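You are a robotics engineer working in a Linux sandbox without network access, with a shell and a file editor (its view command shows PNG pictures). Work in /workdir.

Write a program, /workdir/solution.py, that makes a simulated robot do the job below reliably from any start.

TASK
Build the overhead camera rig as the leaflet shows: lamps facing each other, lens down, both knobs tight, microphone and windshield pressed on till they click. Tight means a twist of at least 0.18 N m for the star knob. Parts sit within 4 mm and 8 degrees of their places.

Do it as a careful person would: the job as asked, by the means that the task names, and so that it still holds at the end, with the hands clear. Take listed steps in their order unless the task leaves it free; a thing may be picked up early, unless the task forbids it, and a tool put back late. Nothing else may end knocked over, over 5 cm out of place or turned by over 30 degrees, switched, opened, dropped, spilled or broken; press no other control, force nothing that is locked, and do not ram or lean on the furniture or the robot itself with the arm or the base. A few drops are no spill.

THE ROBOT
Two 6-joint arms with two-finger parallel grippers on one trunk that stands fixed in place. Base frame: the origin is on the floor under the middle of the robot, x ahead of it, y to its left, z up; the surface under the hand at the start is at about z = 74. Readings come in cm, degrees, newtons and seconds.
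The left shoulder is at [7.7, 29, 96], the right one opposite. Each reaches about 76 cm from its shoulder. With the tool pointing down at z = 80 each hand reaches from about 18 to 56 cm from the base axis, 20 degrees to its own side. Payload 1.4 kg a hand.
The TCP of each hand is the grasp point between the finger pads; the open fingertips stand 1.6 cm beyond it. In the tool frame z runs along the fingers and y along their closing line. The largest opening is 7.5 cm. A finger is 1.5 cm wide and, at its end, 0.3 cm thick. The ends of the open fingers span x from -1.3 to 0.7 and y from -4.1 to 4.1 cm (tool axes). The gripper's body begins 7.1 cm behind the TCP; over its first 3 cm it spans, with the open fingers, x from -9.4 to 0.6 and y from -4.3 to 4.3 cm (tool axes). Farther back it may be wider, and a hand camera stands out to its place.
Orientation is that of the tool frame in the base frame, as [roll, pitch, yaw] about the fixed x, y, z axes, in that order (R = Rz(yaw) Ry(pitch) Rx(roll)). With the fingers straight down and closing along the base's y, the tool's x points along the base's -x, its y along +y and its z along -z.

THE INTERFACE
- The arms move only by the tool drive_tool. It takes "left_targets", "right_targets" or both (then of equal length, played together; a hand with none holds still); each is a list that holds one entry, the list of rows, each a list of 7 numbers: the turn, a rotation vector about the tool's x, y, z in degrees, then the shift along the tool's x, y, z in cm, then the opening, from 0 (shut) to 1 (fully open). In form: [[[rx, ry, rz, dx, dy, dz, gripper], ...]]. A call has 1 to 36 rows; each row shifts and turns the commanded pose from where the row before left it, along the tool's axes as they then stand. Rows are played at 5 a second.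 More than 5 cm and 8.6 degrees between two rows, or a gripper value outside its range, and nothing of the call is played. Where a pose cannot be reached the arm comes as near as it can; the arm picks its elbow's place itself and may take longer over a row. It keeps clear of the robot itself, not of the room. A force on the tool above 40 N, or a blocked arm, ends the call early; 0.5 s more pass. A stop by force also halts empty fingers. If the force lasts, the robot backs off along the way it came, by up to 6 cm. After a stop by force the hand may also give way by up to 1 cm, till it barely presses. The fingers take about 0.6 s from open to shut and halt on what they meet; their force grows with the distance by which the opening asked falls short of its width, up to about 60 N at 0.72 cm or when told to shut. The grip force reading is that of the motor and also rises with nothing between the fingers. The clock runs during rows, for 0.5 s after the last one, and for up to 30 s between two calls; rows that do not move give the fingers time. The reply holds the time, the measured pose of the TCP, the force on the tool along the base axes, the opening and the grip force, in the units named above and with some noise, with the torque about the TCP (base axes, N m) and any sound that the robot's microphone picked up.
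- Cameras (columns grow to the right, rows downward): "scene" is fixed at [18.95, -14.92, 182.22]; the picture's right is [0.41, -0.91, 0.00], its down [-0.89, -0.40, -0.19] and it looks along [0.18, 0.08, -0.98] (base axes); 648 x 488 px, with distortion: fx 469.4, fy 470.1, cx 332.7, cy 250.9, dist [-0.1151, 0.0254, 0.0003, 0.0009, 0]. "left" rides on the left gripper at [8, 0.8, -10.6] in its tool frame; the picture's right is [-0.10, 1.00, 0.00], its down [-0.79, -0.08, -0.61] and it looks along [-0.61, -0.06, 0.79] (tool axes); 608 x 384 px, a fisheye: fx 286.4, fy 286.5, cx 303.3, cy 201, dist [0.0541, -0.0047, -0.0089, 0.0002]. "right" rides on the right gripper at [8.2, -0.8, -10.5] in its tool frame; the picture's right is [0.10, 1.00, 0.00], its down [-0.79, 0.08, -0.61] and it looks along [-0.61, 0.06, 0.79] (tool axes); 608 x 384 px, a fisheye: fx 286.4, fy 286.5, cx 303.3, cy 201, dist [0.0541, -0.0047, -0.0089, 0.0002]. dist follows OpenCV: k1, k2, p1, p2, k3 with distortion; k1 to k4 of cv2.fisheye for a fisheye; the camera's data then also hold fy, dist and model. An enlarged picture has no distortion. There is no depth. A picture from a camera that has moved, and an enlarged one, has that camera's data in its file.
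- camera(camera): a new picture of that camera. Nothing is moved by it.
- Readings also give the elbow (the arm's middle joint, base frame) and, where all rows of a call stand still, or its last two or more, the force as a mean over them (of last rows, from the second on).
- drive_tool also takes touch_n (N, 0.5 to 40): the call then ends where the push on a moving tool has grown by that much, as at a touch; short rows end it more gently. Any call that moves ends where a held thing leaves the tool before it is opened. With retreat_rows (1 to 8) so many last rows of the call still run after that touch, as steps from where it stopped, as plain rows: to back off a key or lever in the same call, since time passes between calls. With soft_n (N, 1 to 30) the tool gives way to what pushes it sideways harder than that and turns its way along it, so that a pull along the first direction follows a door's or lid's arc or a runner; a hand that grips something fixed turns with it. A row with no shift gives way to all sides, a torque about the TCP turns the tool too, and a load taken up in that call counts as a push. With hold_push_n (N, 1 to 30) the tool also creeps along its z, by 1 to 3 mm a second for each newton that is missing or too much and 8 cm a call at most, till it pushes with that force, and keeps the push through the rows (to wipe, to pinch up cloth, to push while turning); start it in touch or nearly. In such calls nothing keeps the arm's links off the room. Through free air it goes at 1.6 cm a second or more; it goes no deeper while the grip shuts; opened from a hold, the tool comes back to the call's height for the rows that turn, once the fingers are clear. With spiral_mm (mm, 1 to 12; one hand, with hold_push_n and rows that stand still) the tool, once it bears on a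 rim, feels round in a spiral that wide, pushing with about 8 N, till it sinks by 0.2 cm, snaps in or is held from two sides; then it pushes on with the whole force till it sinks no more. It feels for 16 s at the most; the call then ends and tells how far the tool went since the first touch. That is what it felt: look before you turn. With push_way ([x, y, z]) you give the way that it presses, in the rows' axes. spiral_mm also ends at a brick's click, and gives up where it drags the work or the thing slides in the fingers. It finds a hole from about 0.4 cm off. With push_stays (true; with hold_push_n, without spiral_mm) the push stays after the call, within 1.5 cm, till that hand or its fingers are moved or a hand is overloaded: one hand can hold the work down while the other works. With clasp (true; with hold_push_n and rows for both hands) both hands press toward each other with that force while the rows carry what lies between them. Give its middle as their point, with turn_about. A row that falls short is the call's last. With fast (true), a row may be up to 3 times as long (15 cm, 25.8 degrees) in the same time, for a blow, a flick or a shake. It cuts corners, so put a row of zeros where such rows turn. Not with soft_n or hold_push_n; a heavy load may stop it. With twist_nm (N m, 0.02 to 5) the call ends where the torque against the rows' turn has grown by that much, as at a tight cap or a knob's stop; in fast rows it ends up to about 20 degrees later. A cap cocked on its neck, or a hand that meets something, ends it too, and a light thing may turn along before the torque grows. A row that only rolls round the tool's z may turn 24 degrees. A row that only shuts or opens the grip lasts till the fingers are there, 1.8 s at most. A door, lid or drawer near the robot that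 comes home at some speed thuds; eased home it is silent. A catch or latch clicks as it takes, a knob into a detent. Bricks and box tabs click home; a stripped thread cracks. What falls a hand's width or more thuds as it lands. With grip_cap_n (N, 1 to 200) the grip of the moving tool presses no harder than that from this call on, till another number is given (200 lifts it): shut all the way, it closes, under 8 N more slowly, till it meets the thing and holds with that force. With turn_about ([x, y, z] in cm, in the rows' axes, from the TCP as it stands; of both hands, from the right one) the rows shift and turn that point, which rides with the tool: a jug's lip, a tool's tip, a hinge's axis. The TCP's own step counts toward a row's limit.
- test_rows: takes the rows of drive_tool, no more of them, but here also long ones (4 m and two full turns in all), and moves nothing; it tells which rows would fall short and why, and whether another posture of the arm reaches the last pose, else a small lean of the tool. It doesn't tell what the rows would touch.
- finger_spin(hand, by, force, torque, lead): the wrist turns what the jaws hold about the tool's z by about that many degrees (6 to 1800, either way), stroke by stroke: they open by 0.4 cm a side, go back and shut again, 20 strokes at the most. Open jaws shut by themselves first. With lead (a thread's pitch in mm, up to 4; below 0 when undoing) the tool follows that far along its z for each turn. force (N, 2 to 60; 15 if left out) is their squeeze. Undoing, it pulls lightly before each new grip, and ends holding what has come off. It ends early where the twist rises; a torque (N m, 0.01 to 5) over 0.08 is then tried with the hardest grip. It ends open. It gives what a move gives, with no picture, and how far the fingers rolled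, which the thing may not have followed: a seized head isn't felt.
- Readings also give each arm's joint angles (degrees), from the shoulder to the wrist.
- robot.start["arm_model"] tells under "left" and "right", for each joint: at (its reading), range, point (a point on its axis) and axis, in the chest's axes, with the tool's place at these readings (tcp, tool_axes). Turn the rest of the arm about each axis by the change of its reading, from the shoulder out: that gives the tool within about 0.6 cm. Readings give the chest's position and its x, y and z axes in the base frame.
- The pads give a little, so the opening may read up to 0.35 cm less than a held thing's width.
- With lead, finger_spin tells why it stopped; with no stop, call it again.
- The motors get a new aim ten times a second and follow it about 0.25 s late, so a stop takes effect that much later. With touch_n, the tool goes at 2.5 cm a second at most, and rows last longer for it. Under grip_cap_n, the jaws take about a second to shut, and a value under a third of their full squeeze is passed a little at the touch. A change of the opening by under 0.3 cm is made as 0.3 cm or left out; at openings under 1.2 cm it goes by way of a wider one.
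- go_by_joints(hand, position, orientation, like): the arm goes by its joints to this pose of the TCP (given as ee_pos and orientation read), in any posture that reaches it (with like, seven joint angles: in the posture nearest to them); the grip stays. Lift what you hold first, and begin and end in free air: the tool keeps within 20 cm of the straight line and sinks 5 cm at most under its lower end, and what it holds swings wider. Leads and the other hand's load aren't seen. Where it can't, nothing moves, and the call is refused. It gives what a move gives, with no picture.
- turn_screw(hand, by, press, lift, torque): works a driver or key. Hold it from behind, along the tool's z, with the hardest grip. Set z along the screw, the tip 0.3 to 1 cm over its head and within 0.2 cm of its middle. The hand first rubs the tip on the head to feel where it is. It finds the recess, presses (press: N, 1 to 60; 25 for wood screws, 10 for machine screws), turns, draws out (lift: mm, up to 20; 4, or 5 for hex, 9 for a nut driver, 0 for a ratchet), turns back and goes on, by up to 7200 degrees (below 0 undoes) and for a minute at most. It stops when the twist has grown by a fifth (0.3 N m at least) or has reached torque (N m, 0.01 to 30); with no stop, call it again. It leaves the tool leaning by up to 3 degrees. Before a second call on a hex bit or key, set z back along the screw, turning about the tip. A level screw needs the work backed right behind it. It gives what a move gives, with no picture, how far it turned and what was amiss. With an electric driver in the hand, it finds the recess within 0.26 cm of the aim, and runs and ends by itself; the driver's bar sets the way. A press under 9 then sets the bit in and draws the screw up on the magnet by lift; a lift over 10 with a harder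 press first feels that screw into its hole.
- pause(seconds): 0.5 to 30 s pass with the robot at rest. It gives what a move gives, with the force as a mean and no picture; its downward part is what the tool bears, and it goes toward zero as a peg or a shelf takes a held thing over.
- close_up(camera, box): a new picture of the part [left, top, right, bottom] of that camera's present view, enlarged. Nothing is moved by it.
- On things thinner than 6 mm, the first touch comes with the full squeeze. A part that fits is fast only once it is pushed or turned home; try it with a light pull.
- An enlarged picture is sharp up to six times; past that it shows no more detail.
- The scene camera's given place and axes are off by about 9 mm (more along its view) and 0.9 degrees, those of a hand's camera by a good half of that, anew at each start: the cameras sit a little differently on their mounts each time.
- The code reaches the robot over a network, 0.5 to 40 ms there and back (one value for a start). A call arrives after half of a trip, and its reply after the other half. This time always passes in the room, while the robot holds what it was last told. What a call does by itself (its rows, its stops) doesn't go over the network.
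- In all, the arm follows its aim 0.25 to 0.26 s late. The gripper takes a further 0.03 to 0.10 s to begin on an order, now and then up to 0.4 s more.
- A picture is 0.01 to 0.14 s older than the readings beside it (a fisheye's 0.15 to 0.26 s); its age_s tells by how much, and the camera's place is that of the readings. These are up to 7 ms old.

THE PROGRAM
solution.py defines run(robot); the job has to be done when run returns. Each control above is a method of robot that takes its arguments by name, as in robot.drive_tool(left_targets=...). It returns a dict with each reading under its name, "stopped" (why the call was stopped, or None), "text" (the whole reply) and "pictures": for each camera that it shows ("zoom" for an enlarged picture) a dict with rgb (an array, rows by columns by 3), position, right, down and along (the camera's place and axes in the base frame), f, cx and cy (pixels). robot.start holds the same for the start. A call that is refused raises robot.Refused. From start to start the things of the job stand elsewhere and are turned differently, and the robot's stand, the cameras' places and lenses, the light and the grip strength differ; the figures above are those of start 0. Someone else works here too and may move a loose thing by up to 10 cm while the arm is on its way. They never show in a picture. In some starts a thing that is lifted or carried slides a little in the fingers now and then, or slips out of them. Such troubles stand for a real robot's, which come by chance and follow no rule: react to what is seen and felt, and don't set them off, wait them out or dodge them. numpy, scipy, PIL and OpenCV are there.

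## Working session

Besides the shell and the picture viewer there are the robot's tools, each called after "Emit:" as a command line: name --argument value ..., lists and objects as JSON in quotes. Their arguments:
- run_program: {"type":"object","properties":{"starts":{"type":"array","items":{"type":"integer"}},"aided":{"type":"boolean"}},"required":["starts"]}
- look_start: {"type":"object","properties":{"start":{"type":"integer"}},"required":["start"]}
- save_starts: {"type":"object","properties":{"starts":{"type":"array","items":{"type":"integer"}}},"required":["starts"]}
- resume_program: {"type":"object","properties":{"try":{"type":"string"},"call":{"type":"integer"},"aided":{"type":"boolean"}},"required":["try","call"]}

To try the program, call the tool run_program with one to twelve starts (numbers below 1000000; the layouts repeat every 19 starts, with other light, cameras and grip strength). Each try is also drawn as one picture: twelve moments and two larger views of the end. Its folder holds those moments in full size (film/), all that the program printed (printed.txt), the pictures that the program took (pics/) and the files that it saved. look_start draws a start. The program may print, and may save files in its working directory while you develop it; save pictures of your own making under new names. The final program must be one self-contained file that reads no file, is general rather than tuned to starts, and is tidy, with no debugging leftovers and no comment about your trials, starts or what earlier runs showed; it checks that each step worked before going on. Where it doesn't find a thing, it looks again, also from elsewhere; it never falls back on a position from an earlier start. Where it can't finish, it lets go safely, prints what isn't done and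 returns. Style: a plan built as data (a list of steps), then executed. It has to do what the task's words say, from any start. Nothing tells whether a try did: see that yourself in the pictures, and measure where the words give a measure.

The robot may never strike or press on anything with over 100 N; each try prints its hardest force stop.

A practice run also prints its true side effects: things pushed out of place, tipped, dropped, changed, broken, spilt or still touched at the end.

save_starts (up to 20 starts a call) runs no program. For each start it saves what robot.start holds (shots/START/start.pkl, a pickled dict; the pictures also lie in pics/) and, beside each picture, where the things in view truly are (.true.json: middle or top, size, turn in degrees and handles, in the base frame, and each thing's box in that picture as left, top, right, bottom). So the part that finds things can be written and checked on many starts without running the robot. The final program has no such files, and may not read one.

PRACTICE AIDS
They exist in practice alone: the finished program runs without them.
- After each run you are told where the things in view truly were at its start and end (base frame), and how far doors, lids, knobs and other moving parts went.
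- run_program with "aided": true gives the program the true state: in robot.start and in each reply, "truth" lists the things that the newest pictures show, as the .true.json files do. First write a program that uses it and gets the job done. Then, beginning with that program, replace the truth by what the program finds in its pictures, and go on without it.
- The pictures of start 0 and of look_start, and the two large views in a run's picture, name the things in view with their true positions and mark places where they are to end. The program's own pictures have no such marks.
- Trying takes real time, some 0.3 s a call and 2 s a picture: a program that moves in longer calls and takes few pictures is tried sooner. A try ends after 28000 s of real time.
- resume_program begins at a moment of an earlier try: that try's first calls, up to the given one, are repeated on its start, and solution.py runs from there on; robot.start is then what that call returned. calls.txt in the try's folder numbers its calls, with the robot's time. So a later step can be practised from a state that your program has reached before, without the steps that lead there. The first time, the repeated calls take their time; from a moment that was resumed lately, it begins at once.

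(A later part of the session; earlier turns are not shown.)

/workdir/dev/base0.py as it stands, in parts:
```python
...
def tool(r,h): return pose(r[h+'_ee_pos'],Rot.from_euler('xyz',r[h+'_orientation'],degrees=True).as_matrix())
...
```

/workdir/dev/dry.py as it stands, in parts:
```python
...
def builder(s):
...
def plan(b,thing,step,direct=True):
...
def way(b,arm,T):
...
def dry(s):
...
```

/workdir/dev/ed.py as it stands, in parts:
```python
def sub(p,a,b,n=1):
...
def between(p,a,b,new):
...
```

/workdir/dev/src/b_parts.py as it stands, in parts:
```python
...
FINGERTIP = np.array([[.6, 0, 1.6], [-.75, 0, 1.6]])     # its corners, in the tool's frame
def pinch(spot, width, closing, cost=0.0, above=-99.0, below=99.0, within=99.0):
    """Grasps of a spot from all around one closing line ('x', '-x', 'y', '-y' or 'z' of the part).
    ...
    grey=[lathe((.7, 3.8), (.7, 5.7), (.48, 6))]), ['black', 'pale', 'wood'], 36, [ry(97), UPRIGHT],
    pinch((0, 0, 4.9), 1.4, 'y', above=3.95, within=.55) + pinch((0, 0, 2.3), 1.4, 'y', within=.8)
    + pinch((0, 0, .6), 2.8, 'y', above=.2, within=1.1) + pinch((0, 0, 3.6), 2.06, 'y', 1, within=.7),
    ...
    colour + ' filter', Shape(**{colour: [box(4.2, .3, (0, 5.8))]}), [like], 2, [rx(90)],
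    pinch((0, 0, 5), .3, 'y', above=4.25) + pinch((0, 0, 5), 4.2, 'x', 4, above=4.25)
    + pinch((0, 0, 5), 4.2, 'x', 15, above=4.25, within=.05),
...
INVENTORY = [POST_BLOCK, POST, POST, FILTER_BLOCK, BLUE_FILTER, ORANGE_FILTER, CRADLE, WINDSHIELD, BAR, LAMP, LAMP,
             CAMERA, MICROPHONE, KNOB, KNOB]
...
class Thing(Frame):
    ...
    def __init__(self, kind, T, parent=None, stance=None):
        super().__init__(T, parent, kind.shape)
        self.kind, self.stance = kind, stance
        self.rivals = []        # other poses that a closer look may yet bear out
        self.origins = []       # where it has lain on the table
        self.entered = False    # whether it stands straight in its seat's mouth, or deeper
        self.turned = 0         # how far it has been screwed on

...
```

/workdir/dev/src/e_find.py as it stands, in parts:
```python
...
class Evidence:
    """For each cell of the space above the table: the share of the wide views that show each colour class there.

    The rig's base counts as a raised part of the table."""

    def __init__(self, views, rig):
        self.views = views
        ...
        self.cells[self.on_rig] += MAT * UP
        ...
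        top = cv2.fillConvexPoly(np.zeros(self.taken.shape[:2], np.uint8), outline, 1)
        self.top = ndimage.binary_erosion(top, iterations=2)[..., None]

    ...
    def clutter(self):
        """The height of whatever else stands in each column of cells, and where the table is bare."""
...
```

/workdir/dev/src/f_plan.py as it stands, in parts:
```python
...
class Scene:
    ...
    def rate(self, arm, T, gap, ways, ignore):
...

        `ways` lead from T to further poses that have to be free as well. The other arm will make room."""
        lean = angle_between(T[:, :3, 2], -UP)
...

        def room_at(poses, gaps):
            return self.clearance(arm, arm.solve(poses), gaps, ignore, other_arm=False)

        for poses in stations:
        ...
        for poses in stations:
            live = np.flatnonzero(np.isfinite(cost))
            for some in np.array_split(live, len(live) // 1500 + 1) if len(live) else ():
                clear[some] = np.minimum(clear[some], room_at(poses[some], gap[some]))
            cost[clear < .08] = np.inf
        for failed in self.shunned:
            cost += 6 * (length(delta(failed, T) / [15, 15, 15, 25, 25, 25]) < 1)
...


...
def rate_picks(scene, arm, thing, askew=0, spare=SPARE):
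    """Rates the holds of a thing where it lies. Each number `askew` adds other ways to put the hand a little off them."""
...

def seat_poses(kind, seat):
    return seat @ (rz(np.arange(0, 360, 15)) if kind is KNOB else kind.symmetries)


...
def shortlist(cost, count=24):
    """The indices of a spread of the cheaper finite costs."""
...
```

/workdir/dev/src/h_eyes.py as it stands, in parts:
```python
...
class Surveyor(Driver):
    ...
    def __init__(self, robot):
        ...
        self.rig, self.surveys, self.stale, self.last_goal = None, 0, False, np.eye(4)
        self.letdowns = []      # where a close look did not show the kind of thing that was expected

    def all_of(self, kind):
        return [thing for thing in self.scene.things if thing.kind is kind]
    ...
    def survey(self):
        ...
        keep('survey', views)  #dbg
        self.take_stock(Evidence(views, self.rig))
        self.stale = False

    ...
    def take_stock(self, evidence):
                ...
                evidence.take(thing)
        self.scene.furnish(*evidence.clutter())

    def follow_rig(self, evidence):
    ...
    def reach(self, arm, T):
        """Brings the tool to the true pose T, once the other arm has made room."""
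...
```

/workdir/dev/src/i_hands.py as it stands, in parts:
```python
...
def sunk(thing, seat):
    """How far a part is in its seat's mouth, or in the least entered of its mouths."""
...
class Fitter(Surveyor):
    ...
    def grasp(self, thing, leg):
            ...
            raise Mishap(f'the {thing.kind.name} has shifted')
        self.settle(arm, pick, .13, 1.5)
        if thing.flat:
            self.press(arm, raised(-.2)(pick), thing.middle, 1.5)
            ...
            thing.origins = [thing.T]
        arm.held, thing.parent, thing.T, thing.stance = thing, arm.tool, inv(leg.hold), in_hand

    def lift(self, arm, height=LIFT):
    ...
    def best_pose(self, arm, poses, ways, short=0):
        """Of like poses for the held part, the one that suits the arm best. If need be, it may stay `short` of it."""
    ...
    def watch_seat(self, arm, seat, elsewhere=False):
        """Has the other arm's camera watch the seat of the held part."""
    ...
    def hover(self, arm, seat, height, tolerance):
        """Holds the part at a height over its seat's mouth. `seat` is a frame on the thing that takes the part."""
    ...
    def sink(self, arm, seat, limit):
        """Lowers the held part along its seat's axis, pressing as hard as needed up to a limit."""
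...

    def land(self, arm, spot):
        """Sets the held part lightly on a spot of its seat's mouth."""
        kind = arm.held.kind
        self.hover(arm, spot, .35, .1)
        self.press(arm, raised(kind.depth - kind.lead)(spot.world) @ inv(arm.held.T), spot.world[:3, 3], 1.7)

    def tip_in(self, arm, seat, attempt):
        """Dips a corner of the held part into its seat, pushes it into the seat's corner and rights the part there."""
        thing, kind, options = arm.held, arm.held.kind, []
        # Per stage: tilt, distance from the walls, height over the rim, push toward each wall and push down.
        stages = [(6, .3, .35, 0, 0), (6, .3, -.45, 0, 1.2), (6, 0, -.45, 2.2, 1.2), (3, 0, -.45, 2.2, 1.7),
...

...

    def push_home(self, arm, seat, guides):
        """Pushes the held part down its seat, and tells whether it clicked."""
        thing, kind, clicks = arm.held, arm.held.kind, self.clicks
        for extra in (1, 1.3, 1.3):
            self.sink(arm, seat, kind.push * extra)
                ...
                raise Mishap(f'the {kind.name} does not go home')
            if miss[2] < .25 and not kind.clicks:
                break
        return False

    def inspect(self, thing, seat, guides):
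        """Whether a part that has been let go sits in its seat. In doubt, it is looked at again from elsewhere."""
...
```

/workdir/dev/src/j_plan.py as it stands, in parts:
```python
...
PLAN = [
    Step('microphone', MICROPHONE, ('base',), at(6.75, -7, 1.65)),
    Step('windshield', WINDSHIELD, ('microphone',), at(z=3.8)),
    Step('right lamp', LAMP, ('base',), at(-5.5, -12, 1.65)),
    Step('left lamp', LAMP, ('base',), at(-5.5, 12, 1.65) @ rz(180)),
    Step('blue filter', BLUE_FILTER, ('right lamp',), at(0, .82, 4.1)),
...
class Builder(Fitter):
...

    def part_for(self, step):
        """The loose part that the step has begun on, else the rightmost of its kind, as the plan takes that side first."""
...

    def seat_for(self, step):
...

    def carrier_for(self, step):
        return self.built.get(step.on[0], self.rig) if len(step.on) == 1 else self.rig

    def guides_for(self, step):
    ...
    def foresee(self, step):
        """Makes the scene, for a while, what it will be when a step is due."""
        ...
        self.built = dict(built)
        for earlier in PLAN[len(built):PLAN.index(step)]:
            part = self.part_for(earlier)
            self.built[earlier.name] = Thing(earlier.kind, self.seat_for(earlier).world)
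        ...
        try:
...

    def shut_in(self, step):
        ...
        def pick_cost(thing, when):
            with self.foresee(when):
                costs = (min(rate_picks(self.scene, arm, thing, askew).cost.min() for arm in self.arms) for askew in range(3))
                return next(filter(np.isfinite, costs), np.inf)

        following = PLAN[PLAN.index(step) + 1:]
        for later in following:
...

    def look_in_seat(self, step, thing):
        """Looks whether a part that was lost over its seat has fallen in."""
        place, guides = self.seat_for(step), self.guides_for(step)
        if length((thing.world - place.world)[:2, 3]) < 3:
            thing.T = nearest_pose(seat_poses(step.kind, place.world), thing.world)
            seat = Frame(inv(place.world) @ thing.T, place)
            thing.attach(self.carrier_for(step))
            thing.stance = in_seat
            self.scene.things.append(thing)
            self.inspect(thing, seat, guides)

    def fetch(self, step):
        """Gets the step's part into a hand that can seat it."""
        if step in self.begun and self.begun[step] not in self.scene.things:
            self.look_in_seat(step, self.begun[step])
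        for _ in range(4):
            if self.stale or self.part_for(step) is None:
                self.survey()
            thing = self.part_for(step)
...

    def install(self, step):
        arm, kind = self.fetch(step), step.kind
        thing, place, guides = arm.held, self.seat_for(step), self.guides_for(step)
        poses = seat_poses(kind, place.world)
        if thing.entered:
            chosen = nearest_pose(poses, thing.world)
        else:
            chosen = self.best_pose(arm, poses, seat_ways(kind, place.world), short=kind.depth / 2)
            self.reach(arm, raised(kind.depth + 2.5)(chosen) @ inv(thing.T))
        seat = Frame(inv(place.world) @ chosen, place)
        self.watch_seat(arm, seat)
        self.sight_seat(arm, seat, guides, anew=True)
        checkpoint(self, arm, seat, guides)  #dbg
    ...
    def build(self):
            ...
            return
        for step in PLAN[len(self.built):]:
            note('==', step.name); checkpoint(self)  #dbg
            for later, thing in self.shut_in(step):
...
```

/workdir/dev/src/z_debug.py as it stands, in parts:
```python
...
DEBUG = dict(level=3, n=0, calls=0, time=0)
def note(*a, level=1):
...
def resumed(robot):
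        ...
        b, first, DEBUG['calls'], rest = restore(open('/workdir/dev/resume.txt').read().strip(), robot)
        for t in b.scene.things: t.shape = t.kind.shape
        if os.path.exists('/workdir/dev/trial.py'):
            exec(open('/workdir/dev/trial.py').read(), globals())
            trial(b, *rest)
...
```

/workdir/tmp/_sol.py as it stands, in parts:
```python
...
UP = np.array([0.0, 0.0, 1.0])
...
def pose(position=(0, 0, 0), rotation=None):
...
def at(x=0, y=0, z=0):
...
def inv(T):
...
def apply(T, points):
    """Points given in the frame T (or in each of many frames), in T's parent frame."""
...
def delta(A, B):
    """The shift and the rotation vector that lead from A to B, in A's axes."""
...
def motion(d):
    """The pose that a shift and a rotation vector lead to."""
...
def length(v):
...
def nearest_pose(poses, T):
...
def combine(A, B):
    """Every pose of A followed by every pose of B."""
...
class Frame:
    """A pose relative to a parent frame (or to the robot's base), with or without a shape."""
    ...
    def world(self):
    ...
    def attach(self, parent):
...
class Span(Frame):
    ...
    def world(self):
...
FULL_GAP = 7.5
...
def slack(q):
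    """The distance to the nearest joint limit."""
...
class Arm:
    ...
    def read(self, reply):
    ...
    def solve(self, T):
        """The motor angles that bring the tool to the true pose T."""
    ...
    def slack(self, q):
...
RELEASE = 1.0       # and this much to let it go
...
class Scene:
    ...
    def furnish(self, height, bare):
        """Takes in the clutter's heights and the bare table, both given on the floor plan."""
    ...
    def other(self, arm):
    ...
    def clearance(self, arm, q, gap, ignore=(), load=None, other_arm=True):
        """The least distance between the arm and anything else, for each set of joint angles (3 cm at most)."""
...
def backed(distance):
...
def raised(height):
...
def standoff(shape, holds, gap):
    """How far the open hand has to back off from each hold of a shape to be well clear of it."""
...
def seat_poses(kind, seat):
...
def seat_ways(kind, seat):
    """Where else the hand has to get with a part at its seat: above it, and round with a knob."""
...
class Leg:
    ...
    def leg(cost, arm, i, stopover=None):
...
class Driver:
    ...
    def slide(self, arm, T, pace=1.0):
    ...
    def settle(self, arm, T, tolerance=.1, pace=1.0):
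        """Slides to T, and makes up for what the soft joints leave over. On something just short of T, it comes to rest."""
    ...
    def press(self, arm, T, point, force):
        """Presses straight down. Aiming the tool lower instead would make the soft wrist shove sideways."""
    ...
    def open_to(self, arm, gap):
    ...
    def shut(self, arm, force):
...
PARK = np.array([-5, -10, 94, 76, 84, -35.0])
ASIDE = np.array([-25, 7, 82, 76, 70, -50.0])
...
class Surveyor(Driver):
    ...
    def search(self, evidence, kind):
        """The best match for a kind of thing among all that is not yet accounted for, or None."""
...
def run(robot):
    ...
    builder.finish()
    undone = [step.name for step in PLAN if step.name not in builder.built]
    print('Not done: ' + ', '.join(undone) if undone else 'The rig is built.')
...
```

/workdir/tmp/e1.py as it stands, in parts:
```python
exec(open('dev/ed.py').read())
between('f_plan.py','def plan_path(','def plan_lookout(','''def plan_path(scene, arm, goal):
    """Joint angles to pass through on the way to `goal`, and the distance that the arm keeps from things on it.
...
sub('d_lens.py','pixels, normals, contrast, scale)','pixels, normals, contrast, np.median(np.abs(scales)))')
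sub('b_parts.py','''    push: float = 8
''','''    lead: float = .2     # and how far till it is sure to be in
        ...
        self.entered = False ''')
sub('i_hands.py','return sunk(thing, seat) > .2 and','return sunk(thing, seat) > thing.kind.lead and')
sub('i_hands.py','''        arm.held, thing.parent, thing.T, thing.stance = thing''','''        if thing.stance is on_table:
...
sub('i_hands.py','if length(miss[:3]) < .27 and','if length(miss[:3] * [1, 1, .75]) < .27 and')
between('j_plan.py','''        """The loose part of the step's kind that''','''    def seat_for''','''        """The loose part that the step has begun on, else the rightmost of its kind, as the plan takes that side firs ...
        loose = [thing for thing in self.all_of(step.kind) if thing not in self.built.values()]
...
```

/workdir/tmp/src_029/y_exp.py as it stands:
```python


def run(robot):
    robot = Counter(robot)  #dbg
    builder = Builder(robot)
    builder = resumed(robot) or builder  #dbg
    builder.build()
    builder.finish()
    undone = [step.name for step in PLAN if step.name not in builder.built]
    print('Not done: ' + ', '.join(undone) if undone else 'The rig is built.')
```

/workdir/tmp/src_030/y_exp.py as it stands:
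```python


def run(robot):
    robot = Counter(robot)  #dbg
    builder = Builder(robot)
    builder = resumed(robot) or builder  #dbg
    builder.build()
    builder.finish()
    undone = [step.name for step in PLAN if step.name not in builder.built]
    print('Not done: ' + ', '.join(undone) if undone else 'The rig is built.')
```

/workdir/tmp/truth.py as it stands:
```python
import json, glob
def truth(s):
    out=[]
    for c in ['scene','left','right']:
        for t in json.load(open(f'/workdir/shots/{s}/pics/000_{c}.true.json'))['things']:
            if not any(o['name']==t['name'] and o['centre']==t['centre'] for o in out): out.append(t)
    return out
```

```bash
cd /workdir && grep -h "shut .* for " runs/03*/log.txt | awk '{print $6, $4}' | sort -n | awk '{a[$1]=a[$1]" "$2} END{for(k in a) print k":"a[k]}' | cut -c1-260; grep -H "cross bar" -A6 runs/02[78]_start{18,56}/log.txt 2>/dev/null | grep " leg " | cut -c1-150; for r in 031_start157 031_start153; do grep -n "MISHAP" -B14 runs/$r/log.txt | grep -v "checkpoint\|lookout\|locate" | cut -c1-200; done
```

```text
7.05: 0.0 0.0 0.0 0.0 0.0 0.0 5.38 7.14 7.2
5.5: 0.0 5.51 5.52 5.52 5.53 5.54 5.54 5.54 5.54 5.55 5.55 5.55 5.55 5.56 5.56 5.56 5.56 5.56 5.56
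3.3: 2.68 2.68 2.68 2.69 2.69 2.69 2.69 2.69 2.69 2.7 2.7 2.7 2.7 2.7 2.7 2.7 2.7 2.7 2.7 2.7 2.7 2.7 2.7 2.7 2.7 2.7 2.7 2.7 2.7 2.7 2.7 2.7 2.7 2.7 2.7 2.7 2.7 2.7 2.7 2.7 2.71 2.71 2.72
2.8: 0.0 1.04 2.68 2.69 2.7 2.7 2.7 2.7 2.7
5.8: 5.72 5.73 5.74 5.74 5.74 5.74 5.74 5.74 5.75 5.75 5.75 5.76
4.0: 3.93 3.94 3.94 3.94 3.94 3.94 3.94 3.95 3.95
2.55: 2.56
4.2: 4.1 4.1 4.11
1.4: 1.23 1.24 1.25 1.25 1.25 1.25 1.26 1.26 1.26 1.26 1.26 1.27 1.27 1.27 1.28 1.28 1.28 1.29 1.29 1.29 1.29 1.29 1.29 1.3 1.3 1.3 1.3 1.3 1.3 1.3 1.3 1.3 1.32 1.4 1.95 1.98 1.98
6.7: 6.6 6.6 6.61
5.0: 4.9 4.9 4.91 4.91 4.92 4.93 4.93 4.93 4.94 4.94 4.94 4.94 4.94 4.94 4.94 4.94 4.94 4.94 4.95 4.95 4.95 4.95 4.95 4.95 4.95 4.95 4.95 4.95 4.95 4.95 4.96 4.96 4.96 4.96 4.96 4.96 4.96 4.96 4.96 4.96 4.96
1.9: 1.81 1.82 1.82 1.82 1.82 1.83 1.84 1.84
3.0: 2.72 2.73 2.74 2.74 2.75 2.75 2.75 2.76 2.76 2.76 2.77 2.77 2.78 2.78 2.81 2.83 2.84 2.84 2.85 2.85 2.85 2.86 2.86 2.86 2.86 2.86 2.86 2.86 2.86 2.87 2.87 2.88 2.89 3.08
2: 1.91 1.91 1.91 1.92 1.92 1.92 1.92 1.92 1.92 1.92 1.92 1.92 1.92 1.92 1.92 1.92 1.92 1.92 1.93 1.93 1.93 1.93 1.93 1.93 1.93 1.93 1.94 1.94 1.94 1.94 1.94 1.94 1.94 1.94 1.94 1.94 1.94 1.94 1.94 1.94 1.95 1.95 1.95 1.96
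4.9: 4.79 4.8 4.8 4.8 4.81 4.81 4.81 4.81 4.81 4.81 4.82 4.82 4.82 4.82 4.82 4.83 4.83 4.83
0.3: 0.22 0.22 0.22 0.22 0.22 0.22 0.22 0.22 0.22 0.22 0.22 0.23 0.23 0.23 0.23 0.23 0.23 0.23 0.23 0.23 0.23 0.23 0.23 0.23 0.23 0.23 0.23 0.23 0.24 0.24 0.24 0.24 0.24 0.24 0.24 0.24 0.24 0.24 0.24 0.24 0.24 0.26
67-[75 88s]    measure microphone [0.87 0.91] 0.82 moved [ 0.04  0.02 -0.03  0.29 -2.75 -0.1 ] right [ 0.02 -0.    0.03  0.    0.07  0.03]
68-[75 88s]       lash right [ 55.3   51.84  75.19  44.99 137.19  79.  ] [-0.15 -0.07  0.3  -0.3   0.35 -0.3 ] [ 20.28  17.67  -8.03 -10.11  20.31  10.07] [0. 0. 0. 0. 0. 0.]
69-[76 90s]       settle [-0.64  0.44 -1.18] 0.46 [-0.7 -1.4  0.5]
72-[83 101s]    measure microphone [0.76 0.95] 0.76 moved [-0.02  0.55 -0.13  4.75  0.06 -0.58] left [-0.02 -0.    0.03 -0.01  0.27  0.04]
73-[83 101s]    leg right 3.96 width 1.4 lean 41.94 55.0 hold [-1.19  0.    5.36] via None
75-[88 110s]    measure microphone [0.79 0.86] 0.79 moved [-0.   -0.08 -0.02 -0.1  -0.05  0.01] right [0.01 0.   0.01 0.09 0.21 0.05]
76-[89 112s]       settle [ 2.46 -0.12  2.47] 0.81 [-1.6 -1.7  2.6]
77-[90 113s]       settle [ 1.34 -0.58  2.27] 0.9 [-2.   1.7  0. ]
78-[91 114s]       settle [-3.6   3.19  2.29] 0.46 [ 1.2  1.1 -0.1]
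79-[92 116s]       settle [-2.2   1.62  1.71] 0.39 [ 0.9  1.6 -0.3]
80-[93 117s]    shut 1.98 for 1.4
81:[95 120s] MISHAP the fingers missed the microphone
55-[59 42s] == microphone
59-[62 67s]       trials [0.94 0.92 0.92 0.92 0.92]
60-[62 67s]    measure microphone [0.86 0.87] 0.86 moved [-0.01 -0.09  0.01 -0.33  0.08 -0.04] right [-0.05 -0.13  0.23 -0.17 -0.22 -0.18]
61-[62 67s]    leg right 4.17 width 1.4 lean 31.99 65.0 hold [-1.22  0.    5.17] via None
63-[66 74s]    measure microphone [0.23 0.64] 0.22 moved [-0.04 -0.13  0.32  9.11 -0.    1.12] right [-0.15 -0.09  0.08  0.11 -0.03  0.05]
64-[68 74s]       trials [0.87 0.85 0.85 0.85 0.22 0.13 0.14 0.85 0.85 0.12 0.11 0.13 0.15 0.19]
65-[68 74s]    measure microphone [0.79 0.58] 0.79 moved [-0.05 -0.48  0.52 -0.05  0.08 -0.01] right [ 0.61  0.31 -0.43 -0.42  0.42 -0.29]
66-[69 77s]       settle [2.37 3.3  1.04] 0.35 [-0.7  0.1  1.4]
67-[70 78s]       settle [0.28 0.95 0.03] 0.2 [-0.5  0.2 -1.2]
68-[71 80s]    shut 1.98 for 1.4
69:[73 82s] MISHAP the fingers missed the microphone
73-[76 87s]    measure microphone [0.78 0.87] 0.78 moved [ 0.03  0.69 -0.33  0.94 -0.08  0.12] right [-0.05 -0.05  0.14 -0.17 -0.06 -0.14]
74-[76 87s]    leg right 4.18 width 1.4 lean 31.99 65.0 hold [-1.22  0.    5.17] via None
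76-[80 93s]    measure microphone [0.8  0.58] 0.8 moved [-0.08 -0.63  0.69 -0.12  0.06 -0.02] right [ 0.2   0.08 -0.18 -0.26  0.21 -0.16]
77-[81 95s]       settle [ 1.19  1.38 -0.45] 0.15 [-0.3  0.4  0.2]
78-[82 96s]       settle [ 1.42 -0.05  0.96] 0.23 [-1.  -1.3 -0.5]
79-[83 97s]       settle [-1.17  0.88 -0.13] 0.2 [ 0.  -1.   0.1]
80-[84 98s]       settle [2.34 0.78 0.09] 0.58 [ 1.2  0.9 -0.9]
81-[85 100s]    shut 1.95 for 1.4
82:[87 102s] MISHAP the fingers missed the microphone
```

```bash
cd /workdir && cat > /tmp/f.py <<'E'
import re,glob,collections,numpy as np
np.set_printoptions(precision=2,suppress=True)
S=collections.defaultdict(list)
for d in sorted(glob.glob('runs/03[01]*'))+sorted(glob.glob('runs/029*')):
    L=open(d+'/log.txt').read().split('\n')
    for k,l in enumerate(L):
        if ' shut ' in l and ' for ' in l:
            nxt=next((x for x in L[k+1:] if 'measure' in x or 'MISHAP' in x),'MISHAP')
            if 'MISHAP' in nxt: continue
            m=re.search(r'measure ([a-z ]*) \[.*moved \[([^\]]*)\]',nxt)
            st=[x for x in L[:k] if 'settle' in x][-1]
            S[m.group(1)+' '+l.split()[-1]].append([float(v) for v in m.group(2).split()]+[float(re.search(r'settle \[([^\]]*)\]',st).group(1).split()[2])/10])
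for k,v in sorted(S.items()):
    v=np.array(v); print(f'{k:20}',len(v),'mean',np.median(v,0),'sd',v.std(0))
E
python /tmp/f.py
```

```text
Traceback (most recent call last):
  File "/tmp/f.py", line 12, in <module>
    S[m.group(1)+' '+l.split()[-1]].append([float(v) for v in m.group(2).split()]+[float(re.search(r'settle \[([^\]]*)\]',st).group(1).split()[2])/10])
      ^^^^^^^
AttributeError: 'NoneType' object has no attribute 'group'
```

```bash
cd /workdir && sed -i "s/            st=\[x/            if not m: continue\n            st=[x/" /tmp/f.py && python /tmp/f.py
```

```text
blue filter 0.3      32 mean [-0.02 -0.01  0.29  0.11 -0.55  0.37  0.07] sd [0.16 0.02 0.21 0.11 0.7  0.52 0.09]
blue filter 4.2      2 mean [-0.03  0.06  0.09  0.91  0.32 -0.11  0.05] sd [0.01 0.15 0.04 0.31 0.03 0.03 0.02]
camera 4.0           14 mean [ 0.08 -0.01  0.04  0.27  0.07 -0.18  0.04] sd [0.1  0.03 0.13 0.28 1.08 0.31 0.08]
camera 5.8           19 mean [ 0.03  0.05 -0.01  0.39 -0.26 -0.14  0.04] sd [0.03 0.19 0.19 0.73 0.59 0.69 0.13]
cradle 4.9           26 mean [-0.03 -0.01  0.08 -0.03  0.04  0.04  0.04] sd [0.1  0.03 0.12 0.42 0.44 0.24 0.08]
cradle 6.7           3 mean [-0.01  0.06 -0.04 -0.33 -0.26  0.02 -0.08] sd [0.02 0.12 0.1  0.43 0.26 0.14 0.03]
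cross bar 2.55       2 mean [ 0.2  -0.07  0.1  -0.44 -0.18 -0.35  0.05] sd [0.02 0.04 0.01 0.23 0.07 0.41 0.02]
cross bar 5.5        28 mean [-0.07 -0.02  0.08  0.3  -0.17 -0.05 -0.  ] sd [0.11 0.02 0.06 0.48 0.36 0.3  0.08]
cross bar 7.05       2 mean [ 0.12 -0.32 -0.46 -0.91  0.09  1.43 -0.31] sd [0.11 0.34 0.06 1.11 0.25 1.24 0.22]
lamp 1.9             9 mean [ 0.03  0.04  0.12  0.58 -0.2   0.08  0.05] sd [0.16 0.08 0.24 0.53 0.81 0.29 0.1 ]
lamp 5.0             66 mean [ 0.    0.01  0.09  0.23  0.04 -0.04  0.03] sd [0.04 0.18 0.15 0.77 0.34 0.28 0.1 ]
microphone 1.4       49 mean [ 0.03  0.   -0.1   0.15 -0.15  0.    0.04] sd [0.14 0.06 0.15 0.56 0.62 0.3  0.09]
microphone 2.8       11 mean [ 0.09 -0.02  0.01 -1.03 -0.14 -0.05  0.1 ] sd [0.15 0.02 0.14 1.13 2.04 0.14 0.17]
orange filter 0.3    31 mean [-0.05 -0.02  0.3   0.12 -0.89  0.13  0.04] sd [0.21 0.02 0.21 0.17 1.28 0.47 0.14]
orange filter 4.2    2 mean [-0.02  0.06  0.24  0.77 -0.05 -0.45  0.15] sd [0.06 0.02 0.1  0.74 0.31 0.27 0.04]
post 2               65 mean [-0.07 -0.02  0.01  0.06  0.17 -0.03  0.03] sd [0.15 0.1  0.15 0.56 0.66 0.59 0.11]
star knob 3.2        25 mean [ 0.22 -0.02 -0.06 -0.34 -0.54 -0.21  0.03] sd [0.22 0.02 0.27 0.74 2.45 1.09 0.24]
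star knob 3.3        43 mean [-0.03  0.    0.11 -0.03 -0.33 -0.12  0.05] sd [0.14 0.03 0.17 0.35 0.68 0.58 0.12]
windshield 3.0       51 mean [-0.05  0.   -0.04 -0.02  0.14  0.07  0.06] sd [0.19 0.05 0.2  1.38 1.22 0.78 0.08]
```

```bash
cd /workdir && cat > /tmp/f.py <<'E'
import sys; sys.path[:0]=['/workdir/tmp']
from truth import truth
import numpy as np, collections
R=collections.defaultdict(list)
for s in range(19):
    T=truth(s); b=[t for t in T if t['name']=='rig base']
    for t in T:
        R[t['name']].append([*t['centre'][:2],*t['foot_top_z'], t['centre'][1]-b[0]['centre'][1] if b else np.nan])
for k,v in R.items(): print(f'{k:18}',len(v),np.nanmin(v,0),np.nanmax(v,0))
E
python /tmp/f.py
```

```text
square post        38 [41.2 -0.3 74.6 91.4 15.8] [65.5 36.6 74.6 91.4 34.6]
video lamp         38 [ 23.4 -61.4  74.   82.  -40.4] [77.3 42.4 74.  82.  46. ]
orange filter      19 [ 38.7 -50.2  74.6  80.4 -31.8] [ 59.4 -19.3  74.6  80.4 -18.3]
blue filter        19 [ 38.3 -44.6  74.6  80.4 -25.2] [ 59.6 -12.9  74.6  80.4 -11.9]
cross bar          19 [ 23.4 -22.   74.   75.   -9.9] [42.3 15.7 74.  75.  16.7]
camera cradle      19 [ 25.1 -59.1  74.   76.4 -42.2] [ 62.  -25.7  74.   76.4 -20.1]
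little camera      19 [23.2 14.5 74.  77.8 19.4] [73.  36.9 74.  77.8 45.3]
star knob          38 [24.7 -8.2 74.  76.   0. ] [66.  51.6 74.  76.  47.2]
microphone         19 [ 21.7 -55.   73.2  76.9 -40.2] [63.5 -1.6 73.4 77.1 -4.8]
windshield         19 [ 25.3 -53.   74.   77.  -46.9] [70.5 -8.7 74.  77.  -7.7]
rig base           16 [ 41.5 -21.   74.   79.4   0. ] [56.5 -1.  74.  79.4  0. ]
filter block       14 [ 38.6 -47.3  74.   76.2 -28.5] [ 59.6 -23.5  74.   76.2 -22.5]
post block         14 [41.4  8.1 74.  76.8 19.1] [59.1 33.5 74.  76.8 31.3]
cork candle holder 6 [35.  66.5 74.  76.8 72.5] [48.  66.5 74.  76.8 72.5]
white candle       6 [48.  35.8 74.5 83.  56.8] [53.  60.8 74.5 83.  56.8]
red candle         1 [53.  54.4 74.5 83.   nan] [53.  54.4 74.5 83.   nan]/tmp/f.py:9: RuntimeWarning: All-NaN axis encountered
  for k,v in R.items(): print(f'{k:18}',len(v),np.nanmin(v,0),np.nanmax(v,0))
```

```bash
cd /workdir && cp -r dev/src tmp/src_031 && cat > /tmp/e.py <<'E'
exec(open('dev/ed.py').read())
sub('b_parts.py',"pinch((0, 0, 4.9), 1.4, 'y', above=3.95, within=.55)","pinch((0, 0, 5), 1.4, 'y', above=4.2, within=.55)")
sub('b_parts.py',"pinch((0, 0, 5), .3, 'y', above=4.25)","pinch((0, 0, 5), .3, 'y', above=4.5)")
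sub('b_parts.py',"""        self.entered = False ""","""        self.hold = None        # the tool's pose on it, as it was last meant to be taken
        self.entered = False """)
sub('e_find.py','''    The rig's base counts as a raised part of the table."""

    def __init__(self, views, rig):''','''    The rig's base counts as a raised part of the table. Where `foreign` things stand, no part is sought."""

    def __init__(self, views, rig, foreign):''')
sub('e_find.py',"self.top = ndimage.binary_erosion(top, iterations=2)[..., None]","self.top = (ndimage.binary_erosion(top, iterations=2) & ~foreign)[..., None]")
sub('h_eyes.py',"""that was expected
""","""that was expected
        self.foreign = np.False_    # where on the floor plan there are things that are no parts of the rig
""")
sub('h_eyes.py',"Evidence(views, self.rig)","Evidence(views, self.rig, self.foreign)")
sub('h_eyes.py',"""        self.scene.furnish(*evidence.clutter())
""","""        height, bare = evidence.clutter()
        self.scene.furnish(height, bare)
        if len(self.scene.things) > len(INVENTORY):
            self.foreign = height > 0
""")
sub('i_hands.py',"""        self.settle(arm, pick, .13, 1.5)
""","""        if leg.width > FULL_GAP - .6:
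            self.straddle(arm, thing, pick)
        else:
            self.settle(arm, pick, .13, 1.5)
""")
sub('i_hands.py',"""        arm.held, thing.parent, thing.T, thing.stance = thing, arm.tool, inv(leg.hold), in_hand
""","""        arm.held, thing.hold = thing, leg.hold
        thing.parent, thing.T, thing.stance = arm.tool, inv(leg.hold), in_hand

    def straddle(self, arm, thing, pick):
        \"\"\"Gets the fingers round a part that barely fits between them: one goes down first and shoves it along a little.\"\"\"
        options = []
        for side in 1, -1:
            out, tip = side * pick[:3, 1], pose(apply(pick, [0, side * FULL_GAP / 2, 1.6]))
            poses = np.array([tip @ motion([*shift * out, *tilt * np.cross(UP, out)]) @ inv(tip) @ pick
                              for shift, tilt in ((.5, 10), (-.35, 10), (-.7, 0))])
            q = arm.solve(poses)
            options.append((min(arm.slack(q).min(), 4 * self.scene.clearance(arm, q, FULL_GAP, [thing]).min()), poses))
        beside, *onward = max(options, key=lambda option: option[0])[1]
        self.settle(arm, beside, .13, 1.5)
        for T in onward:
            self.slide(arm, T, .5)
            note('      straddle', delta(T, arm.tool.T), [o[0] for o in options])  #dbg
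""")
between('i_hands.py','    def land(self','    def tip_in','''    def land(self, arm, spot):
        """Sets the held part lightly on a spot of its seat's mouth, and follows it up if it begins to sink."""
        thing, kind = arm.held, arm.held.kind
        self.hover(arm, spot, .35, .1)
        self.press(arm, raised(kind.depth - kind.lead)(spot.world) @ inv(thing.T), spot.world[:3, 3], 1.7)
        for force in 3, 6:
            if .7 < sunk(thing, spot) / kind.lead < 1.4 and force < kind.push:
                self.press(arm, raised(kind.depth - 1.6 * kind.lead)(spot.world) @ inv(thing.T), spot.world[:3, 3], force)

''')
sub('i_hands.py','''            if miss[2] < .25 and not kind.clicks:
                break
        return False
''','''            too_deep = apply(thing.hold, FINGERTIP)[:, 2].min() - apply(inv(thing.T), FINGERTIP)[:, 2].min()
            if .15 < miss[2] < too_deep and extra < 1.3:
                self.shift_grip(arm, too_deep)
            elif miss[2] < .25 and not kind.clicks:
                break
        return False
''')
sub('i_hands.py',"for extra in (1, 1.3, 1.3):","for extra in (1, 1.2, 1.3):")
sub('i_hands.py','''    def push_home(self''','''    def shift_grip(self, arm, height):
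        """Takes a part that stands in its seat higher up."""
        thing, T = arm.held, arm.held.world
        self.open_to(arm, arm.gap + RELEASE)
        self.settle(arm, raised(height)(arm.tool.T))
        self.shut(arm, thing.kind.squeeze)
        thing.T = inv(arm.tool.T) @ T

    def push_home(self''')
# going back to a carrier that has come loose
sub('j_plan.py','''    def carrier_for(self''','''    def nearest_seat(self, step, T):
        """The step's seat, turned whichever way suits a part at the pose T."""
        place = self.seat_for(step)
        return Frame(inv(place.world) @ nearest_pose(seat_poses(step.kind, place.world), T), place)

    def carrier_for(self''')
sub('j_plan.py','''        for earlier in PLAN[len(built):PLAN.index(step)]:
''','''        for earlier in self.undone(PLAN[:PLAN.index(step)]):
''')
sub('j_plan.py','''    def part_for(self''','''    def undone(self, steps):
        return [step for step in steps if step.name not in self.built]

    def part_for(self''')
sub('j_plan.py',"following = PLAN[PLAN.index(step) + 1:]","following = self.undone(PLAN[PLAN.index(step) + 1:])")
between('j_plan.py','    def look_in_seat','    def fetch','''    def look_in_seat(self, step, thing):
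        """Looks whether a part that was lost over its seat has fallen in."""
        seat = self.nearest_seat(step, thing.world)
        if length((thing.world - seat.world)[:2, 3]) < 3:
            thing.T, thing.stance = seat.world, in_seat
            thing.attach(self.carrier_for(step))
            self.scene.things.append(thing)
            self.inspect(thing, seat, self.guides_for(step))

    def review(self, step):
        """Whether the part of a finished step is still in its seat. If it isn't, the step is to be done again."""
        thing = self.built.pop(step.name)
        thing.stance = in_seat
        if step.kind.clicks or self.inspect(thing, self.nearest_seat(step, thing.world), self.guides_for(step)):
            thing.stance, self.built[step.name] = in_place, thing
        return step.name in self.built

''')
between('j_plan.py','    def install(self','        self.watch_seat(arm, seat)','''    def install(self, step):
        """Puts a step's part in its seat. After a fresh start, it first makes sure of the parts that are to take it."""
        if self.stale and not any(arm.held for arm in self.arms):
            if not all(self.review(earlier) for earlier in PLAN if earlier.name in step.on):
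                return
        arm, kind = self.fetch(step), step.kind
        thing, place, guides = arm.held, self.seat_for(step).world, self.guides_for(step)
        if not thing.entered:
            chosen = self.best_pose(arm, seat_poses(kind, place), seat_ways(kind, place), short=kind.depth / 2)
            self.reach(arm, raised(kind.depth + 2.5)(chosen) @ inv(thing.T))
        seat = self.nearest_seat(step, thing.world)
''')
between('j_plan.py','        for step in PLAN[len(self.built):]:',"            note('==', step.name)",'''        for _ in range(len(PLAN) + 4):
            step = next(iter(self.undone(PLAN)), None)
            if step is None:
                return
''')
sub('j_plan.py',"undone = [step.name for step in PLAN if step.name not in builder.built]","undone = [step.name for step in builder.undone(PLAN)]")
sub('z_debug.py',"        for t in b.scene.things: t.shape = t.kind.shape\n","        for t in b.scene.things: t.shape = t.kind.shape\n        b.__dict__.setdefault('foreign', np.False_)\n")
E
python /tmp/e.py && python dev/build.py && grep -n "Evidence(" dev/*.py; export OMP_NUM_THREADS=1; (python dev/dry.py "range(0,19,2)" > tmp/d0.txt 2>&1 &) ; python dev/dry.py "range(1,19,2)" > tmp/d1.txt 2>&1; sleep 20; cat tmp/d0.txt tmp/d1.txt
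```

```text
0 * 13r7r 9l4l 2r 1l 2r 2r 3r 2l 10r 4r(~1.6,~1.6,) 4l 3r 7l3r (27s, paths 9s)
2 * 9r4r 4r 2r 2r 3r 3r 14l5r 3l 4r 4r 4l 4r 3r (20s, paths 5s)
4 * 9r4r 4r 3r 2l 2r 3r 3r 2l 5r 9l4r 9l4l 3r 3l (19s, paths 4s)
6 * 13r5r 4r 1r 1r 2r 2r 3r 2l 4r 4r 4r 3r 6l3r (19s, paths 4s)
8 * 10r4r 4r 2r 1l 2r 3r 4r 2l 4r 4r 4l 4r 5l (18s, paths 3s)
10 * 10r4r 12r4r 1r 3l 2r 3r 4r 2l 4r 4r 4r 3r 3r (19s, paths 4s)
12 * 10r4r 7r 1r 2r 2r 3r 3r 2l 4r 4r 4r 3r 5l (18s, paths 3s)
14 * 10r4r 8r4r 1r 2r 7r 7r 4l 2l 4r 4r 4l 3r 5l (19s, paths 4s)
16 * 5r 9r4l 2r 3l 3r 3r 4l 2l 4r 7r 4l 4r(,~1.6,) 4l (22s, paths 6s)
18 * 10r5r 16r4r 8r1r 2r 3r 3r 3r 3l 15r 5r 5l 5r 6l3r (19s, paths 3s)
1 * 4r 8r4r 1r 1l 3r 3r 4r 2l 4r 4r 4l 4r 4l (21s, paths 4s)
3 * 5r 8r4r 1r 2l 3r 3r 3l 2l 4l 5l 5r 5r 3l (17s, paths 3s)
5 * 12r4r 8r4r 2r 2l 2r 4r 3l 2l 4l 4r(~0.9,~0.9,) 4l 7r3r 4l (29s, paths 14s)
7 * 9r4r 4r 3r 4l1l 2r 3r 3r 2l 4r 5r 4l 3r 4r (20s, paths 5s)
9 * 4r 4r 6r2r 2l 2r 3r 5l 2l 4r 10l4r 6l 7r3r 3l (21s, paths 6s)
11 * 10r4r 8r4r 1r 3l 3r 3r 4l 2l 5r 10l4r 5r 3r 7l3r (19s, paths 5s)
13 * 8r 4r 3r 2l 2r 3r 3r 2l 5r 5r([NOWAY [3.   1.17]],~0.9,) 5l 4r 4r (27s, paths 13s)
15 * 11r5r 4r 2r 2l 3r 3r 3r 2l 4l 5l 6l 5r 4r (19s, paths 4s)
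17 * 10r4r 14r4r 7r1r 1l 3r 3r 4r 2l <right knob 12> 5r 4r 4l 4r 4l (25s, paths 4s)Traceback (most recent call last):
  File "/tmp/e.py", line 128, in <module>
    sub('j_plan.py',"undone = [step.name for step in PLAN if step.name not in builder.built]","undone = [step.name for step in builder.undone(PLAN)]")
    ~~~^^^^^^^^^^^^^^^^^^^^^^^^^^^^^^^^^^^^^^^^^^^^^^^^^^^^^^^^^^^^^^^^^^^^^^^^^^^^^^^^^^^^^^^^^^^^^^^^^^^^^^^^^^^^^^^^^^^^^^^^^^^^^^^^^^^^^^^^^^^^^^^
  File "<string>", line 2, in sub
AssertionError: ('/workdir/dev/src/j_plan.py', 'undone = [step.name for step in PLAN if step.name not in builder.built]')
```

```bash
cd /workdir && cat > /tmp/e.py <<'E'
exec(open('dev/ed.py').read())
sub('y_exp.py',"undone = [step.name for step in PLAN if step.name not in builder.built]","undone = [step.name for step in builder.undone(PLAN)]")
sub('z_debug.py',"        for t in b.scene.things: t.shape = t.kind.shape\n","        for t in b.scene.things: t.shape = t.kind.shape\n        b.__dict__.setdefault('foreign', np.False_)\n")
E
python /tmp/e.py && python dev/build.py; grep -n "Evidence(" dev/*.py; cat > /tmp/f.py <<'E'
import sys; sys.argv=sys.argv[:1]
exec(open('/workdir/dev/dry.py').read())
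b=builder(13); b.t=0
for step in PLAN[:9]:
    thing=b.part_for(step); thing.T,thing.parent,thing.stance=b.seat_for(step).world,None,in_place; b.built[step.name]=thing
step=PLAN[9]; thing=b.part_for(step); leg,seat=plan(b,thing,step)
print(thing.middle,b.rig.T[:3,3],leg.pick)
arm=leg.arm; arm.gap=leg.gap; b.scene.other(arm).q=ASIDE; arm.q=PARK
T=backed(standoff(thing.shape,leg.hold,arm.gap))(leg.pick); print(arm.solve(T))
for d in range(0,14,2): print(d,b.scene.clearance(arm,arm.solve(np.array([raised(d)(T),backed(d)(T)])),arm.gap), arm.slack(arm.solve(np.array([raised(d)(T),backed(d)(T)]))))
DEBUG['level']=4
print(way(b,arm,T))
E
OMP_NUM_THREADS=1 python /tmp/f.py; grep -A12 "== right knob" runs/031_start146/log.txt | cut -c1-200
```

```text
dev/firsts.py:9:    old=b.scene.things; b.scene.things=[b.rig]; t0=time.time(); b.take_stock(Evidence(views,b.rig))
[63.06 -7.05 74.9 ] [46.03 -6.73 74.  ] [[-0.82  0.    0.57 62.83]
 [ 0.    1.   -0.   -7.05]
 [-0.57  0.   -0.82 76.  ]
 [ 0.    0.    0.    1.  ]]
[ 27.16  62.85  53.9   29.79 106.94  23.42]
0 [1.17 1.17] [31.9 31.9]
2 [-0.6  -0.32] [30.05 36.63]
4 [-0.98 -0.4 ] [27.55 40.54]
6 [-2.29 -1.39] [24.27 43.81]
8 [-2.08 -0.12] [19.97 46.52]
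10 [-0.09  0.14] [14.1  48.73]
12 [1.91 0.1 ] [ 4.86 50.49]
[0 0s]    ways 62 26 [2.71 1.3  1.88]
[0 0s]    ways 93 39 [3.12 3.03 1.88]
[0 0s]    ways 127 68 [5.9  4.02 2.77]
[0 0s]    ways 168 91 [7.13 4.75 3.97]
[0 0s]    ways 205 124 [8.22 5.41 7.24]
[0 0s]    ways 250 157 [11.62  5.49  9.28]
[0 0s]    ways 289 185 [12.1   7.73 11.48]
[0 0s]    ways 329 211 [12.1  11.34 11.48]
[0 0s]    ways 372 247 [12.1  11.34 12.23]
[0 0s]    ways 412 277 [12.1  16.48 14.39]
[0 0s]    ways 450 308 [12.1  17.46 14.39]
[0 0s]    ways 491 341 [12.12 19.69 21.32]
[0 0s]    ways 530 368 [13.8  19.69 21.32]
[0 0s]    ways 563 396 [13.86 19.69 21.32]
[NOWAY [3.   1.17]]
[495 518s] == right knob
[495 518s]    checkpoint
[496 522s]    lookout right 387 0.98 1.0 29.88
[498 525s]    locate right 0.87 [-0.04 -0.34  0.24  0.15  0.16 -0.08]
[499 525s]    measure star knob [0.77 0.71] 0.77 moved [ 0.17  0.05 -0.01 -0.02  0.11  2.39] right [ 0.13  0.22 -0.25 -0.4   0.03 -0.03]
[499 525s]    leg right 6.57 width 3.3 lean 34.85 35.0 hold [-0.23  0.    2.  ] via None
[500 527s]    narrow path 4 0.9
[503 540s]    locate right 0.95 [ 0.01  0.13  0.03 -0.56 -0.17 -0.06]
[504 540s]    measure star knob [0.79 0.86] 0.79 moved [ 0.1   0.04 -0.02  0.08 -0.04 -0.04] right [-0.01  0.01 -0.06  0.15 -0.22 -0.03]
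[505 542s]       settle [-1.09 -2.19 -6.83] 0.73 [-2.9 -1.6  0.5]
[506 543s]       settle [0.22 0.46 0.56] 0.22 [-1.6 -0.7 -0.3]
[507 544s]    shut 2.7 for 3.3
[508 546s]    best pose 1.46
```

```bash
cd /workdir && sed -i 's/Evidence(views,b.rig)/Evidence(views,b.rig,np.False_)/' dev/firsts.py && cat > /tmp/e.py <<'E'
exec(open('dev/ed.py').read())
sub('j_plan.py','''            with self.foresee(when):
                costs = (min(rate_picks(self.scene, arm, thing, askew).cost.min() for arm in self.arms) for askew in range(3))
                return next(filter(np.isfinite, costs), np.inf)
''','''            with self.foresee(when):
                return access_cost(self.scene, thing)
''')
sub('f_plan.py','''def seat_poses(''','''def access_cost(scene, thing):
    """How hard a thing is to get at. It is harder where the arm has to reach round or under something."""
    def cost(arm, askew):
        picks = rate_picks(scene, arm, thing, askew)
        chosen = shortlist(picks.cost)
        if not len(chosen):
            return np.inf
        q = arm.solve(combine(at(z=[6, 8, 10]), picks.tool[chosen]))
        room = scene.clearance(arm, q, 0, [thing], other_arm=False).reshape(3, -1).min(0)
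        return (picks.cost[chosen] + 5 * (room < -.5)).min()

    return next(filter(np.isfinite, (min(cost(arm, askew) for arm in scene.arms) for askew in range(3))), np.inf)


def seat_poses(''')
E
python /tmp/e.py && python dev/build.py; export OMP_NUM_THREADS=1; (python dev/dry.py "range(0,19,2)" > tmp/d0.txt 2>&1 &) ; python dev/dry.py "range(1,19,2)" > tmp/d1.txt 2>&1; sleep 20; cat tmp/d0.txt tmp/d1.txt | grep "<\|~\|NOWAY\|!!\|Error"
```

```text
0 * 13r7r 9l4l 2r 1l 2r 2r 3r 2l 10r 4r(~1.6,~1.6,) 4l 3r 7l3r (27s, paths 8s)
16 * 5r 9r4l 2r 3l 3r 3r 4l 2l 4r 7r 4l 4r(,~1.6,) 4l (22s, paths 6s)
5 * 12r4r 8r4r 2r 2l 2r 4r 3l 2l 4l 4r(~0.9,~0.9,) 4l 7r3r 4l (28s, paths 13s)
13 * 8r 4r 3r 2l 2r 3r 3r 2l 5r 5r([NOWAY [3.   1.17]],~0.9,) 5l 4r 4r (26s, paths 12s)
17 * 10r4r 14r4r 7r1r 1l 3r 3r 4r 2l <right knob 12> 5r 4r 4l 4r 4l (23s, paths 4s)
```

```bash
cd /workdir && cat > /tmp/e.py <<'E'
exec(open('dev/ed.py').read())
sub('j_plan.py','''                return access_cost(self.scene, thing)
''','''                costs = (min(rate_picks(self.scene, arm, thing, askew).cost.min() for arm in self.arms) for askew in range(3))
                return next(filter(np.isfinite, costs), np.inf)
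''')
between('f_plan.py','def access_cost(','def seat_poses(','')
sub('f_plan.py','''        def room_at(poses, gaps):
            return self.clearance(arm, arm.solve(poses), gaps, ignore, other_arm=False)
''','''        def room_at(poses):
            live, distance = np.flatnonzero(np.isfinite(cost)), np.zeros(len(T))
            for some in np.array_split(live, len(live) // 1500 + 1) if len(live) else ():
                distance[some] = self.clearance(arm, arm.solve(poses[some]), gap[some], ignore, other_arm=False)
            return distance
''')
sub('f_plan.py','''            live = np.flatnonzero(np.isfinite(cost))
            for some in np.array_split(live, len(live) // 1500 + 1) if len(live) else ():
                clear[some] = np.minimum(clear[some], room_at(poses[some], gap[some]))
            cost[clear < .08] = np.inf
''','''            clear = np.minimum(clear, room_at(poses))
            cost[clear < .08] = np.inf
        for height in 6, 9:
            cost += 2.5 * (room_at(raised(height)(T)) < 0)
''')
sub('f_plan.py','''`ways` lead from T to further poses that have to be free as well. The other arm will make room."""''','''`ways` lead from T to further poses that have to be free as well, and it costs more to work under something.
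        The other arm will make room."""''')
E
python /tmp/e.py && python dev/build.py; export OMP_NUM_THREADS=1; (python dev/dry.py "range(0,19,2)" > tmp/d0.txt 2>&1 &) ; python dev/dry.py "range(1,19,2)" > tmp/d1.txt 2>&1; sleep 25; cat tmp/d0.txt tmp/d1.txt
```

```text
0 * 13r7r 9l4l 2r 1l 2r 2r 3r 2l 10r 4r 4l 3r 7l3r (23s, paths 5s)
2 * 9r4r 4r 2r 2r 3r 3r 14l5r 3l 4r 4r 4l 4r 3r (20s, paths 5s)
4 * 9r4r 4r 3r 2l 2r 3r 3r 2l 5r 9l4r 9l4l 3r 3l (21s, paths 4s)
6 * 13r5r 4r 1r 1r 2r 2r 3r 2l 4r 4r 4r 3r 6l3r (20s, paths 4s)
8 * 10r4r 4r 2r 1l 2r 3r 4r 2l 4r 4r 4l 4r 5l (19s, paths 3s)
10 * 10r4r 12r4r 1r 3l 2r 3r 4r 2l 4r 4r 4r 3r 3r (20s, paths 4s)
12 * 10r4r 7r 1r 2r 2r 3r 3r 2l 4r 4r 4r 3r 5l (20s, paths 3s)
14 * 10r4r 8r4r 1r 2r 7r 7r 4l 2l 4r 4r 4l 3r 5l (20s, paths 4s)
16 * 5r 9r4l 2r 3l 3r 3r 4l 2l 4r 7r 4l 4r(,~1.6,) 4l (23s, paths 6s)
18 * 10r5r 16r4r 8r1r 2r 3r 3r 3r 3l 15r 5r 5l 5r 6l3r (20s, paths 3s)
1 * 4r 8r4r 1r 1l 3r 3r 4r 2l 4r 4r 4l 4r 4l (21s, paths 4s)
3 * 5r 8r4r 1r 2l 3r 3r 3l 2l 4l 5l 5r 5r 3l (18s, paths 3s)
5 * 12r4r 8r4r 2r 2l 2r 4r 3l 2l 4l 4r 4l 7r3r 4l (20s, paths 4s)
7 * 9r4r 4r 3r 4l1l 2r 3r 3r 2l 4r 5r 4l 3r 4r (21s, paths 5s)
9 * 4r 4r 6r2r 2l 2r 3r 5l 2l 4r 10l4r 6l 7r3r 3l (21s, paths 6s)
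11 * 10r4r 8r4r 1r 3l 3r 3r 4l 2l 5r 10l4r 5r 3r 7l3r (19s, paths 4s)
13 * 8r 4r 3r 2l 2r 3r 3r 2l 5r 5r 5l 4r 4r (20s, paths 5s)
15 * 11r5r 4r 2r 2l 3r 3r 3r 2l 4l 5l 6l 5r 4r (20s, paths 4s)
17 * 10r4r 14r4r 7r1r 1l 3r 3r 4r 2l <right knob 12> 5r 4r 4l 4r 4l (26s, paths 4s)
```

```bash
cd /workdir && echo /workdir/runs/031_start151/cp_530.pkl > dev/resume.txt; cat > dev/trial.py <<'E'
def trial(b,*rest):
    del PLAN[9:]
E
sed -n '529,533p' runs/031_start151/calls.txt | cut -c1-120
```

```text
529 569.7 s camera
530 569.7 s close_up
531 574.2 s drive_tool
532 576.7 s drive_tool
533 576.8 s camera
```

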